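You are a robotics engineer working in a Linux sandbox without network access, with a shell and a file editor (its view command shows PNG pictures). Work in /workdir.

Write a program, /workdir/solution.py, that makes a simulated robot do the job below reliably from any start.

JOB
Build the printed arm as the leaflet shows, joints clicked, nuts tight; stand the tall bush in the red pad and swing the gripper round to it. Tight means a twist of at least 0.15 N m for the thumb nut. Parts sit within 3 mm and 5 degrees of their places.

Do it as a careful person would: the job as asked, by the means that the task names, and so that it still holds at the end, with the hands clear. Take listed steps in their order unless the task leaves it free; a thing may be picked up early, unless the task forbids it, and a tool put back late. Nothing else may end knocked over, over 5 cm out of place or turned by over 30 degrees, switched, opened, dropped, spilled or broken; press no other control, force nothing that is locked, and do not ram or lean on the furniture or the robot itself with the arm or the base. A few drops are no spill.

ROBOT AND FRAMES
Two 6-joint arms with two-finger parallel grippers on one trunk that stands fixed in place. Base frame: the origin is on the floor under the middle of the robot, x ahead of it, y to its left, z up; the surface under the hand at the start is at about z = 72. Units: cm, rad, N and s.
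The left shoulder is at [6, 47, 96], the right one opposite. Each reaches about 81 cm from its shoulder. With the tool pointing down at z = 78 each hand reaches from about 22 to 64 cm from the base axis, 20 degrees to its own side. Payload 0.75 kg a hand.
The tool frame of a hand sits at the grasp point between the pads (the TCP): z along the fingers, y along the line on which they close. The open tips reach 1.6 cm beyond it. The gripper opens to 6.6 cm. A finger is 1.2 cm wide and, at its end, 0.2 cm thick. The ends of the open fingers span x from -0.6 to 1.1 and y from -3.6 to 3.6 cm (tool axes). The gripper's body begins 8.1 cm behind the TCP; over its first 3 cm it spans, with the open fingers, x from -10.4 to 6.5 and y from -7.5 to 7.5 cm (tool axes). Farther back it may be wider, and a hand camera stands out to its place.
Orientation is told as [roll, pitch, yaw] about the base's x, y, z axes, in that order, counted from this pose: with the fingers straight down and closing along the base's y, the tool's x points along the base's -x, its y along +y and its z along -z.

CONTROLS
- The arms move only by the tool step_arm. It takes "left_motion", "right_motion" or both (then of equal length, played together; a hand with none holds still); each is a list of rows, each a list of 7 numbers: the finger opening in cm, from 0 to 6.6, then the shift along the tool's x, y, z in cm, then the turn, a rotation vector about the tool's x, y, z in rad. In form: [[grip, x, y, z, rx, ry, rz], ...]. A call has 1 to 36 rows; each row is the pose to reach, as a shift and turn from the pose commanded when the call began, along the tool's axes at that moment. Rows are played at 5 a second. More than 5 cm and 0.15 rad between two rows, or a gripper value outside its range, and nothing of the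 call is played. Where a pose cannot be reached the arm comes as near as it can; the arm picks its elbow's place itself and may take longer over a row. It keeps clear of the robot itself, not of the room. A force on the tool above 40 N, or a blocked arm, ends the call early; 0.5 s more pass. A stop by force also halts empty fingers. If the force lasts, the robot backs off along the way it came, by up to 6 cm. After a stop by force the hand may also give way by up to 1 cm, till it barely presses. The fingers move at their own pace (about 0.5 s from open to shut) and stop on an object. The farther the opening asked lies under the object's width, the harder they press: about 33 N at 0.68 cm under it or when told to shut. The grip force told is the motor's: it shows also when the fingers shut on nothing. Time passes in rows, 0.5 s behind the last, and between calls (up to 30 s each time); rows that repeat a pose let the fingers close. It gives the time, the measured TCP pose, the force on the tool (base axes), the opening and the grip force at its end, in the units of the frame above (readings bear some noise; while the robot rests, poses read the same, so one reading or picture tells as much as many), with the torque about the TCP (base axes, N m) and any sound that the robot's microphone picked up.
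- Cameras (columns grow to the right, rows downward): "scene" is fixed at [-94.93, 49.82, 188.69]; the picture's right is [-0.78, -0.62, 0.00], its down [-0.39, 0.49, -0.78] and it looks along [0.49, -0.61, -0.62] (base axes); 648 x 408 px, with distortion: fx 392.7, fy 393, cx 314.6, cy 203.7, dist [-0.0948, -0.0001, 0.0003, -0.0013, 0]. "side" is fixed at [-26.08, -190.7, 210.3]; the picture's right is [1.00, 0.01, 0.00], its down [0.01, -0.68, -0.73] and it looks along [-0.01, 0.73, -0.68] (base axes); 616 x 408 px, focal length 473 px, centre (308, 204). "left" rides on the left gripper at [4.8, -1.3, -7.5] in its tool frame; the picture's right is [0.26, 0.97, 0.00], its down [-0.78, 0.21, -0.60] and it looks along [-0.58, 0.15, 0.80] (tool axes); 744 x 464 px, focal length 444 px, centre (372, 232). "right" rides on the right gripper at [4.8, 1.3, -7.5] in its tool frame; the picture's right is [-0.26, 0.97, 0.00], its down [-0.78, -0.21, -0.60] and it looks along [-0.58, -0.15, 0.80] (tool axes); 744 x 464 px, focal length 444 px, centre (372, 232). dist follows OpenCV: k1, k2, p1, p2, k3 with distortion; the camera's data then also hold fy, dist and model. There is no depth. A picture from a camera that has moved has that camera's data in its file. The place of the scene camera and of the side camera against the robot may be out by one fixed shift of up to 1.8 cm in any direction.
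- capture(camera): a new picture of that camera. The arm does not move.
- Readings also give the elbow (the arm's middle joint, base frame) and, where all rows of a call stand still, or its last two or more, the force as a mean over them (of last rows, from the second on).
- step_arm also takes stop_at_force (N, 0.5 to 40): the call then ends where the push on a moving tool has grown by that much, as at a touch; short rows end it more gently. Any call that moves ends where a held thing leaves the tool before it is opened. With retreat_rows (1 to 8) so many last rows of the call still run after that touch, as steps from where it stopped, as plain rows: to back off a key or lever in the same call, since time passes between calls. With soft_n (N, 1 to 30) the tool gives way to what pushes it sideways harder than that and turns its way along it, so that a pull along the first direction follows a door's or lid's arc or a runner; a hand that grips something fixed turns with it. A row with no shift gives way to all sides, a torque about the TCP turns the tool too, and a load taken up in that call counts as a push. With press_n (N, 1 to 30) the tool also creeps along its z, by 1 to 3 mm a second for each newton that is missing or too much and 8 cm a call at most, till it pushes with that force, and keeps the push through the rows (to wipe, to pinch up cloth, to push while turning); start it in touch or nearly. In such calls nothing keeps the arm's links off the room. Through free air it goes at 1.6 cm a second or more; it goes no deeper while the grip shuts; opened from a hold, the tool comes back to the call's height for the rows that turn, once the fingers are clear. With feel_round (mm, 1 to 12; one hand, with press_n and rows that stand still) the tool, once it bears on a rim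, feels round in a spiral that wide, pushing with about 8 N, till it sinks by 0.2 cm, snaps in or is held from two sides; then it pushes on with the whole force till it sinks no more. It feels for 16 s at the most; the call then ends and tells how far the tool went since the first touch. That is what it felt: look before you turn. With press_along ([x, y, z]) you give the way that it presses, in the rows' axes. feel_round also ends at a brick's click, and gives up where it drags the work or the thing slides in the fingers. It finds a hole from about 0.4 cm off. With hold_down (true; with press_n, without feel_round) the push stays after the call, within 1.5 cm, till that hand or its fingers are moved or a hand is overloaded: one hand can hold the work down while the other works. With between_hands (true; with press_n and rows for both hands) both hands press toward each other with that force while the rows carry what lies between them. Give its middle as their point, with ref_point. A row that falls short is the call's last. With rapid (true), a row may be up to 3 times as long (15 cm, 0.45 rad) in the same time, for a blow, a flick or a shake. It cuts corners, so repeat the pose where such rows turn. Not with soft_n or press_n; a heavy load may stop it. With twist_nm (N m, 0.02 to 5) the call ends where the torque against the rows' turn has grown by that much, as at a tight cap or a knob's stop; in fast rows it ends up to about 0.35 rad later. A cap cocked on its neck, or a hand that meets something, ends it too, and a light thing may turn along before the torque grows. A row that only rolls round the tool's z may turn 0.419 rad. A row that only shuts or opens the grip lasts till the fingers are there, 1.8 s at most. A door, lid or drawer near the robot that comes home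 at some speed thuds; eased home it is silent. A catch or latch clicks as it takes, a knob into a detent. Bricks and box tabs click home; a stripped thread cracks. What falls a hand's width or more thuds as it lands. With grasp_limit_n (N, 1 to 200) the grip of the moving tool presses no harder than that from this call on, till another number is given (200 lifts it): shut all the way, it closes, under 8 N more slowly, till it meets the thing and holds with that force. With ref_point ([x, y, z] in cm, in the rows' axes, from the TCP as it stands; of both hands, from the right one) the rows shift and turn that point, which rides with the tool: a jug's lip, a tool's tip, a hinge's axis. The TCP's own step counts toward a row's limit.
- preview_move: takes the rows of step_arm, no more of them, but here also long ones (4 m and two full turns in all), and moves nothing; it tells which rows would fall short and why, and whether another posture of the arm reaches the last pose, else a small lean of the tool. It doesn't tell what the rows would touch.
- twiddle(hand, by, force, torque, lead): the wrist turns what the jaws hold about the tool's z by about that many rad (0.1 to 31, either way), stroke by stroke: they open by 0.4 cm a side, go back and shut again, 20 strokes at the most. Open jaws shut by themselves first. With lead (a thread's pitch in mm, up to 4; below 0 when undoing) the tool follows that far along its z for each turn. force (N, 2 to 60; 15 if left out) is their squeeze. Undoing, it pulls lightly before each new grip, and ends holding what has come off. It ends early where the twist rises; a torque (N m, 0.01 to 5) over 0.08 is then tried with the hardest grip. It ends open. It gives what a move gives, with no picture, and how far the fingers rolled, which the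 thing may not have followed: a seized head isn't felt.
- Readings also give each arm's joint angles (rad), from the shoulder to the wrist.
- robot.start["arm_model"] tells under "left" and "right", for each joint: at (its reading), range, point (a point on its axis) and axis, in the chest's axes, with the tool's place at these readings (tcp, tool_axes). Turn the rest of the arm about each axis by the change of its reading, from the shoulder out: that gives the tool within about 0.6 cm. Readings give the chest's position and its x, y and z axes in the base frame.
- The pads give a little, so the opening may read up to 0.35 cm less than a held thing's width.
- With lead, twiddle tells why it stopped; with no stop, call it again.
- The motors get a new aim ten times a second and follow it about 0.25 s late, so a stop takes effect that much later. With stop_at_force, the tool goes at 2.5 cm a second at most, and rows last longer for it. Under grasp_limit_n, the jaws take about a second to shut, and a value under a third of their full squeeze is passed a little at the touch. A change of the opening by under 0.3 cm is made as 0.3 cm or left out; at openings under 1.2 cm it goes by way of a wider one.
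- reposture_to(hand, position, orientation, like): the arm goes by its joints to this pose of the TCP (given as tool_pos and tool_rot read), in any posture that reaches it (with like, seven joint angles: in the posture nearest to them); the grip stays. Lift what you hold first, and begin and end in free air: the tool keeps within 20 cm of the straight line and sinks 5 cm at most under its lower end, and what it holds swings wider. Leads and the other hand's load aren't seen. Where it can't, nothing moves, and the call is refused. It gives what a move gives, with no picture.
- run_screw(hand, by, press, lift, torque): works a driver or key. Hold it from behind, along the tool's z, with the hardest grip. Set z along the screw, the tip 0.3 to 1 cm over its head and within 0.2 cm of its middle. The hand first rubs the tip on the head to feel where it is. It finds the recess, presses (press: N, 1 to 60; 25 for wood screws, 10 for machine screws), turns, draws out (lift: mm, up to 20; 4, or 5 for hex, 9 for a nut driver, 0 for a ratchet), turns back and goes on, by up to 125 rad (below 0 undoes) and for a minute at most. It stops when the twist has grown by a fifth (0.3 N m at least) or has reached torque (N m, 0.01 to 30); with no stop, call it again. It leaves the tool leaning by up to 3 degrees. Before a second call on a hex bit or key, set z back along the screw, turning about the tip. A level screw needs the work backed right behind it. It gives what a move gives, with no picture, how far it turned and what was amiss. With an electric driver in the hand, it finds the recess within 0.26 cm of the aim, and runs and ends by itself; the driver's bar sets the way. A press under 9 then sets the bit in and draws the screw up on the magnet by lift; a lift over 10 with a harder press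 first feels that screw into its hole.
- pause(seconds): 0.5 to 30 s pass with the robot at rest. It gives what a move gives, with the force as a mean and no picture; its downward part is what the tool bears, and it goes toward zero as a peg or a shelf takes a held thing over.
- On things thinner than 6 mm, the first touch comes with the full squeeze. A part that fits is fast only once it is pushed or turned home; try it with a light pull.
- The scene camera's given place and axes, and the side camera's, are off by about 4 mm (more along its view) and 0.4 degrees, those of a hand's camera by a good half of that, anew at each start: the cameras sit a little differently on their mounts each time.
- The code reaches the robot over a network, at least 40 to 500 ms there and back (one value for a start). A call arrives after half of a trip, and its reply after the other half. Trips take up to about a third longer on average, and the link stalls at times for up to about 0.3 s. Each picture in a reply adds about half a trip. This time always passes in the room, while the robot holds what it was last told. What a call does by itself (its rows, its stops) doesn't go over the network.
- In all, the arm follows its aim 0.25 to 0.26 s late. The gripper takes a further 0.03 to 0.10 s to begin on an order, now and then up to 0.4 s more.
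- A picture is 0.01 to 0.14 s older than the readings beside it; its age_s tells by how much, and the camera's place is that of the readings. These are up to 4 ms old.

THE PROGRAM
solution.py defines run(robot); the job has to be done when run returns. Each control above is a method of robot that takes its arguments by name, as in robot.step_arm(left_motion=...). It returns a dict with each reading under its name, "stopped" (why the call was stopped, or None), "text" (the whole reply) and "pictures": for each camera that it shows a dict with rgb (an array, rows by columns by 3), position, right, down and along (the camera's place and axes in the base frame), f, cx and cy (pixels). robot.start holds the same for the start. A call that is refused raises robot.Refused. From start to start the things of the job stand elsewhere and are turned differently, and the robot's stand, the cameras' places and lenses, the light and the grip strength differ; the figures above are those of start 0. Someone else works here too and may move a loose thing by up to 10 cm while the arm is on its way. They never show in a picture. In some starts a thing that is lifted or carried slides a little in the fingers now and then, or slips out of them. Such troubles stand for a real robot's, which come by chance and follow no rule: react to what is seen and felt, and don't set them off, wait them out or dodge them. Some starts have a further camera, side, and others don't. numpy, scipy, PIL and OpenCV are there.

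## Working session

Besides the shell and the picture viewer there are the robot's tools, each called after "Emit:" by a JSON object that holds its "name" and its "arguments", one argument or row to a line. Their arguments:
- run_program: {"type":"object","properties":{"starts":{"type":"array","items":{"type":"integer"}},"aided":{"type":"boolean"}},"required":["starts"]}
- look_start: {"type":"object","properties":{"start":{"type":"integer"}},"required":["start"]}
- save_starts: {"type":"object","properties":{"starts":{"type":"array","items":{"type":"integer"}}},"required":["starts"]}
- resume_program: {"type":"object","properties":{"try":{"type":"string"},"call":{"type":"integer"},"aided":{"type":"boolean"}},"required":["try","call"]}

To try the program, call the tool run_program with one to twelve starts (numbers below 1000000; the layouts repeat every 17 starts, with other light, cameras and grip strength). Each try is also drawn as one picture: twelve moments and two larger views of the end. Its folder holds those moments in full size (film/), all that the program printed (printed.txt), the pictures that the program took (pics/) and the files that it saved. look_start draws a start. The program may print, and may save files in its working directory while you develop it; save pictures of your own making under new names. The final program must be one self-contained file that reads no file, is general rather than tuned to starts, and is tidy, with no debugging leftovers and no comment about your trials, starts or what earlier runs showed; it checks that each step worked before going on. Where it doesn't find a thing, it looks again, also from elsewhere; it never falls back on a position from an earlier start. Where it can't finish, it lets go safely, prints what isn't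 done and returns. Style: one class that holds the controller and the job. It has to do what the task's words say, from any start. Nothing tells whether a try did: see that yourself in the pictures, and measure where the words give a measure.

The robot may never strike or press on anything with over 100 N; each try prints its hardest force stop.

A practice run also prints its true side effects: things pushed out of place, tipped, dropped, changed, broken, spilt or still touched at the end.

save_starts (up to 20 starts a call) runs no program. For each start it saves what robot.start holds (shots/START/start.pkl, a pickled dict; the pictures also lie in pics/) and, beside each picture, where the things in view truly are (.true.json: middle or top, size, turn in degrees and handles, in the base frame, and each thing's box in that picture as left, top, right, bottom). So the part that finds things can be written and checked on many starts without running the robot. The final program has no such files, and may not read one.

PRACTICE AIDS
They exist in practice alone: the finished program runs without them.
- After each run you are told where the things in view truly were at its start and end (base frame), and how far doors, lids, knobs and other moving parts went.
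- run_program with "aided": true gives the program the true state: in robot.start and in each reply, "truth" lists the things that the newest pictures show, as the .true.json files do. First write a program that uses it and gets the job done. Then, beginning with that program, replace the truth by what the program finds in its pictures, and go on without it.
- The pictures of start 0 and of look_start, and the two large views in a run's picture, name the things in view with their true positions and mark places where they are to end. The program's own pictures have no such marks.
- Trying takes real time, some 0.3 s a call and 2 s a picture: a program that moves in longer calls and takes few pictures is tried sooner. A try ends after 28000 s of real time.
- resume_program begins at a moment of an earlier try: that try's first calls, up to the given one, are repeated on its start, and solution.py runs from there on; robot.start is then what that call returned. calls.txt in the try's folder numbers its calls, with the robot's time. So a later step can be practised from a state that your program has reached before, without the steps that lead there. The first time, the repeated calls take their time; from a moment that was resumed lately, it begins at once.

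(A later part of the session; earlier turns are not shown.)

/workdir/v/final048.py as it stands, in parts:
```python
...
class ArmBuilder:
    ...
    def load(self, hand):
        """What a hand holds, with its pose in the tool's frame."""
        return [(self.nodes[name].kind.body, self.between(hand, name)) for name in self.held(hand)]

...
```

View /workdir/v/m.png

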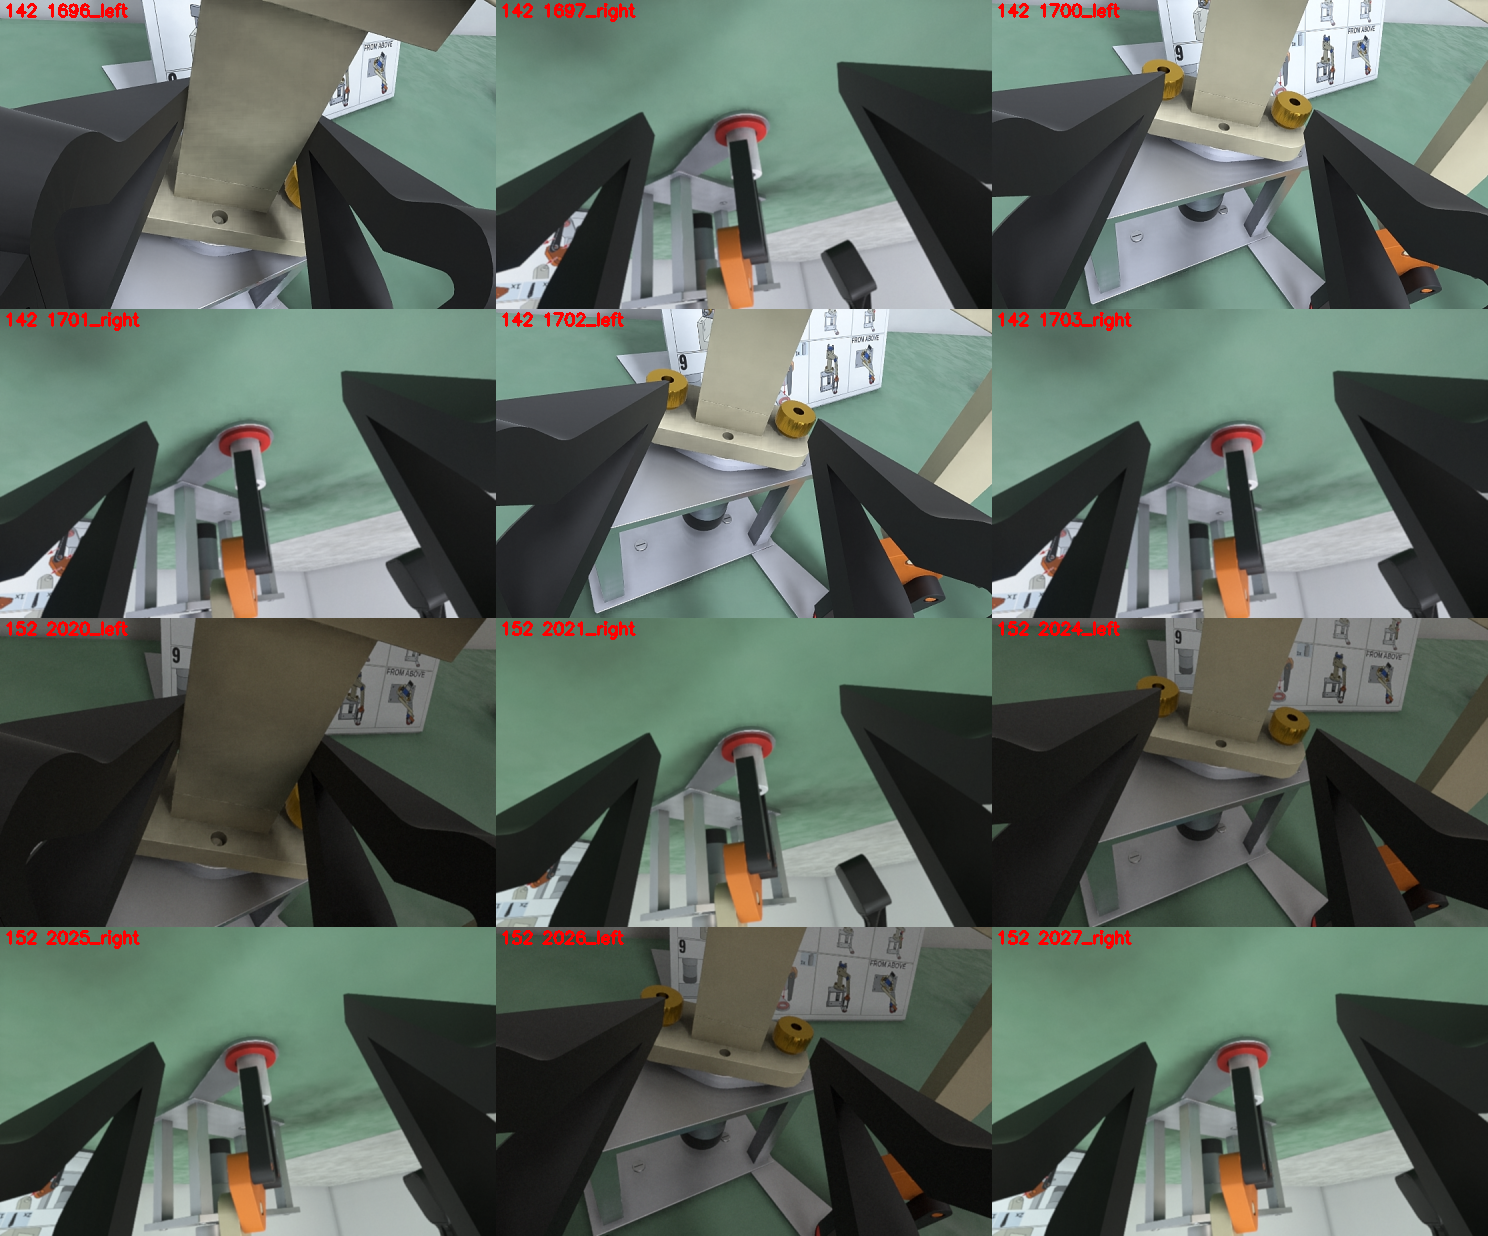

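```bash
cd /workdir && python - <<'E'
import glob,os,cv2,json,numpy as np
# pictures of 142 in which the top of the built arm is in view, latest first
r=142
pics=sorted((p for p in glob.glob(f'/workdir/runs/048_start{r}/pics/*.png') if not os.path.basename(p).startswith('000')),key=lambda p:int(os.path.basename(p).split('_')[0]))
caps=[l.split() for l in open(f'/workdir/runs/048_start{r}/calls.txt') if 'capture' in l]
P=np.array([53.3,0,99.])
out=[]
for c,p in zip(caps,pics):
    d=json.load(open(p[:-3]+'json'))
    v=P-np.array(d['position']); z=v@d['along']
    if z<=3: continue
    f=d.get('f',444); u=372+f*(v@d['right'])/z; w=232+f*(v@d['down'])/z
    if 40<u<700 and 30<w<430 and z<35 and float(c[1])>1000: out.append((float(c[1]),p,u,w,z))
print(len(out)); print([(o[0],os.path.basename(o[1])) for o in out])
sel=[out[i] for i in np.unique(np.linspace(0,len(out)-1,12).astype(int))]
ims=[]
for t,p,u,w,z in sel:
    im=cv2.resize(cv2.imread(p),(496,309),interpolation=cv2.INTER_AREA); cv2.putText(im,'%.0f %s'%(t,os.path.basename(p)[:-4]),(4,16),0,.55,(0,0,255),2); ims.append(im)
while len(ims)%3: ims.append(0*ims[0])
cv2.imwrite('/workdir/v/m.png',np.vstack([np.hstack(ims[i:i+3]) for i in range(0,len(ims),3)]))
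E
```

```text
90
[(1002.7, '583_left.png'), (1015.1, '590_left.png'), (1044.0, '611_left.png'), (1107.4, '646_left.png'), (1111.6, '648_right.png'), (1120.7, '656_left.png'), (1121.4, '657_right.png'), (1128.7, '659_right.png'), (1145.3, '670_left.png'), (1146.2, '671_right.png'), (1151.2, '674_left.png'), (1151.8, '675_right.png'), (1186.1, '691_right.png'), (1192.6, '693_left.png'), (1227.9, '711_right.png'), (1234.8, '717_right.png'), (1236.2, '719_right.png'), (1239.8, '722_right.png'), (1251.9, '732_right.png'), (1268.5, '744_right.png'), (1287.0, '756_right.png'), (1292.1, '760_right.png'), (1331.6, '779_right.png'), (1340.8, '786_left.png'), (1341.5, '787_right.png'), (1359.0, '798_left.png'), (1359.7, '799_right.png'), (1364.2, '802_left.png'), (1364.9, '803_right.png'), (1407.3, '822_right.png'), (1414.3, '828_right.png'), (1426.1, '836_right.png'), (1430.9, '840_right.png'), (1575.4, '925_right.png'), (1612.6, '942_right.png'), (1650.0, '960_right.png'), (1687.5, '977_right.png'), (1724.9, '995_right.png'), (1739.3, '1004_right.png'), (1753.7, '1013_right.png'), (1768.3, '1022_right.png'), (1783.9, '1031_right.png'), (1798.4, '1041_right.png'), (1812.9, '1050_right.png'), (1827.6, '1059_right.png'), (1842.4, '1068_right.png'), (1857.7, '1077_right.png'), (1873.3, '1086_right.png'), (1888.6, '1096_right.png'), (1938.7, '1123_left.png'), (1945.8, '1125_right.png'), (1954.8, '1132_left.png'), (1955.6, '1133_right.png'), (1966.8, '1140_left.png'), (1967.5, '1141_right.png'), (1971.8, '1144_left.png'), (1972.5, '1145_right.png'), (2133.8, '1220_left.png'), (2172.7, '1237_left.png'), (2199.1, '1251_left.png'), (2215.3, '1262_left.png'), (2232.0, '1272_left.png'), (2248.8, '1282_left.png'), (2265.1, '1292_left.png'), (2281.4, '1302_left.png'), (2298.4, '1312_left.png'),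 (2357.3, '1344_left.png'), (2365.9, '1351_left.png'), (2372.3, '1353_left.png'), (2386.2, '1363_left.png'), (2392.5, '1365_left.png'), (2411.2, '1378_right.png'), (2412.6, '1379_left.png'), (2424.3, '1384_right.png'), (2425.8, '1385_left.png'), (2430.7, '1389_left.png'), (2474.4, '1408_left.png'), (2481.9, '1414_left.png'), (2507.4, '1434_left.png'), (2512.8, '1438_left.png'), (2518.0, '1442_left.png'), (2567.2, '1461_left.png'), (2575.9, '1468_left.png'), (2592.2, '1481_left.png'), (2598.1, '1485_left.png'), (2638.7, '1501_right.png'), (2649.4, '1508_right.png'), (2670.2, '1524_right.png'), (2681.1, '1530_right.png'), (2686.3, '1534_right.png')]
```

View /workdir/v/m.png

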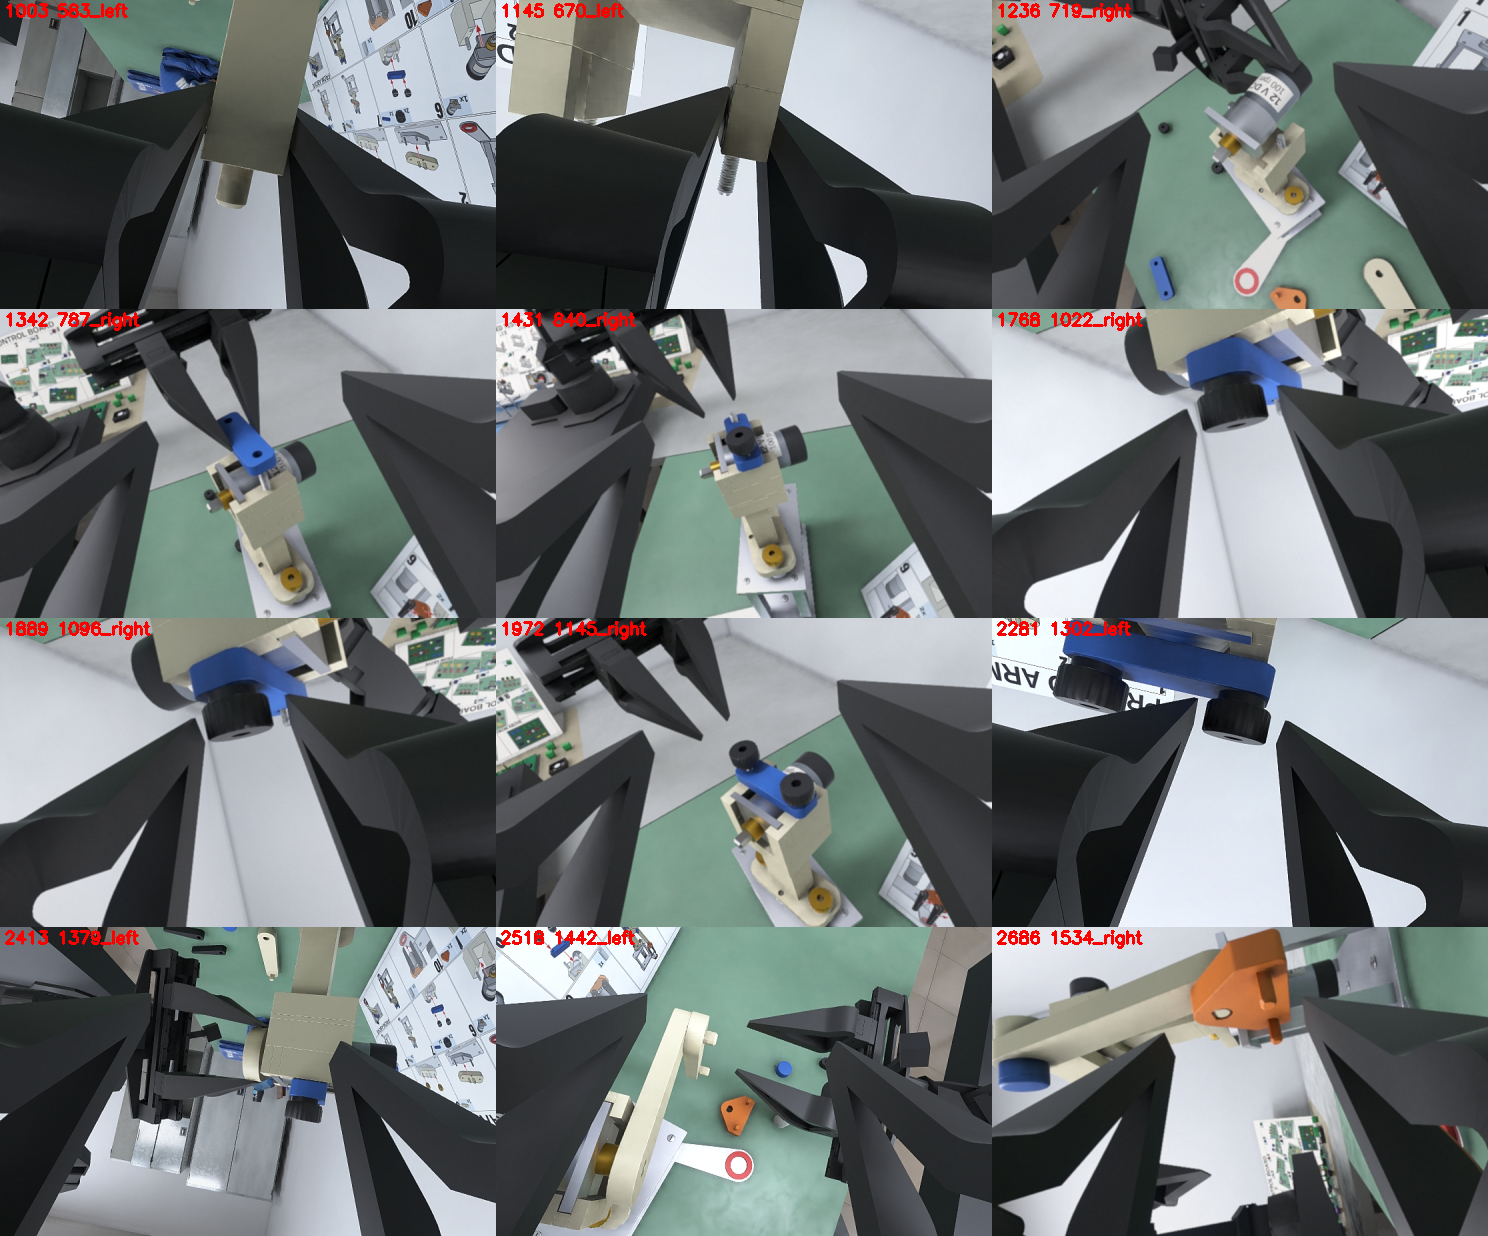

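```bash
cd /workdir && for r in $(seq 141 152); do echo "== $r $(cmp runs/048_start$r/solution.py solution.py && echo same)"; cat runs/048_start$r/printed.txt; done; grep -nE "open\(|pickle|truth|imwrite|imread|np\.load|np\.save" solution.py | head; grep -nE "^(class|def) " solution.py | head -60
```

```text
== 141 same
Setback: the bracket has been moved
The arm is built, and its gripper is at the bush.
== 142 same
The arm is built, and its gripper is at the bush.
== 143 same
The arm is built, and its gripper is at the bush.
== 144 same
The arm is built, and its gripper is at the bush.
== 145 same
Setback: the motor has been moved
The arm is built, and its gripper is at the bush.
== 146 same
The arm is built, and its gripper is at the bush.
== 147 same
Setback: the brass nut is gone from its place
The arm is built, and its gripper is at the bush.
== 148 same
The arm is built, and its gripper is at the bush.
== 149 same
The arm is built, and its gripper is at the bush.
== 150 same
Setback: the forearm slipped out of the right hand
Setback: the forearm is gone from its place
The arm is built, and its gripper is at the bush.
== 151 same
The arm is built, and its gripper is at the bush.
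== 152 same
Setback: the brass nut is gone from its place
Setback: the clamp doesn't go on
The arm is built, and its gripper is at the bush.
33:def turn(vector):
39:def shift(x=0.0, y=0.0, z=0.0):
45:def frame(x, y, z, origin):
51:def inverse(pose):
55:def carry(pose, points):
61:def pose_of(twist):
65:def twist_of(pose):
69:def adjoint(pose):
75:def blend(first, last, share):
79:def bearing(vector):
83:def wrap(angle):
87:def unit(vectors):
91:def thin(items, most):
98:def rounded(*circles):
111:def box(x0, x1, y0, y1, r=0.0):
115:def disc(x, y, radius, flat=None):
125:def block(xs, ys, zs):
129:def spread(start, end, spacing):
134:def edge(start, end, first, second, smooth=False, pose=HERE):
142:def sides(outline, level):
149:def solid(prisms=(), holes=(), plain=(), hulls=(), marks=()):
185:def real_edges(body, edges):
194:def distance(body, points):
200:def gaps(first, poses, second, enough):
212:def hides(body, points, eye, margin=0.0):
227:def outline_from(body, eye, most):
244:def view_of(picture):
255:def colours_of(view):
276:def project(view, points):
281:def within(view, pixels, border=3):
285:def sample(view, image, pixels, *layer):
290:def contrast(view, tensor, nx, ny):
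298:def nearness(view, pixels, normals, reach=1):
309:def match(view, pixels, normals, blur):
323:def edge_terms(view, pose, edges):
333:def information(pose, edges, rates, weights):
346:def evidence(view, pose, edges, blur):
354:def anchored(doubt, pose, point, sigma):
361:def best_twist(view, pose, edges, doubt):
377:def fit(view, pose, shown, doubt):
402:def tint(view, kind, poses):
414:def on_end(kind, rest):
419:def guesses(view, camera, kind, rest, most=6):
455:def silhouette(view, body, pose):
464:def grown(drawn, margin):
468:def stands_out(view, kind, pose):
502:def spins(angles, axis):
508:def chain(shoulder, joints):
520:def forward(shoulder, joints):
524:def jacobian(shoulder, joints):
531:def levers(shoulder, joints):
538:def tool_reading(reply, hand):
544:def joint_reading(reply, hand):
549:def densify(corners, step):
556:def backward(shoulder, pose, like=None):
571:def along(shoulder, poses, like):
579:def slack(joints):
584:def pointing(azimuth, tilt, roll=0.0):
589:def parked(hand):
595:def jaws(opening):
```

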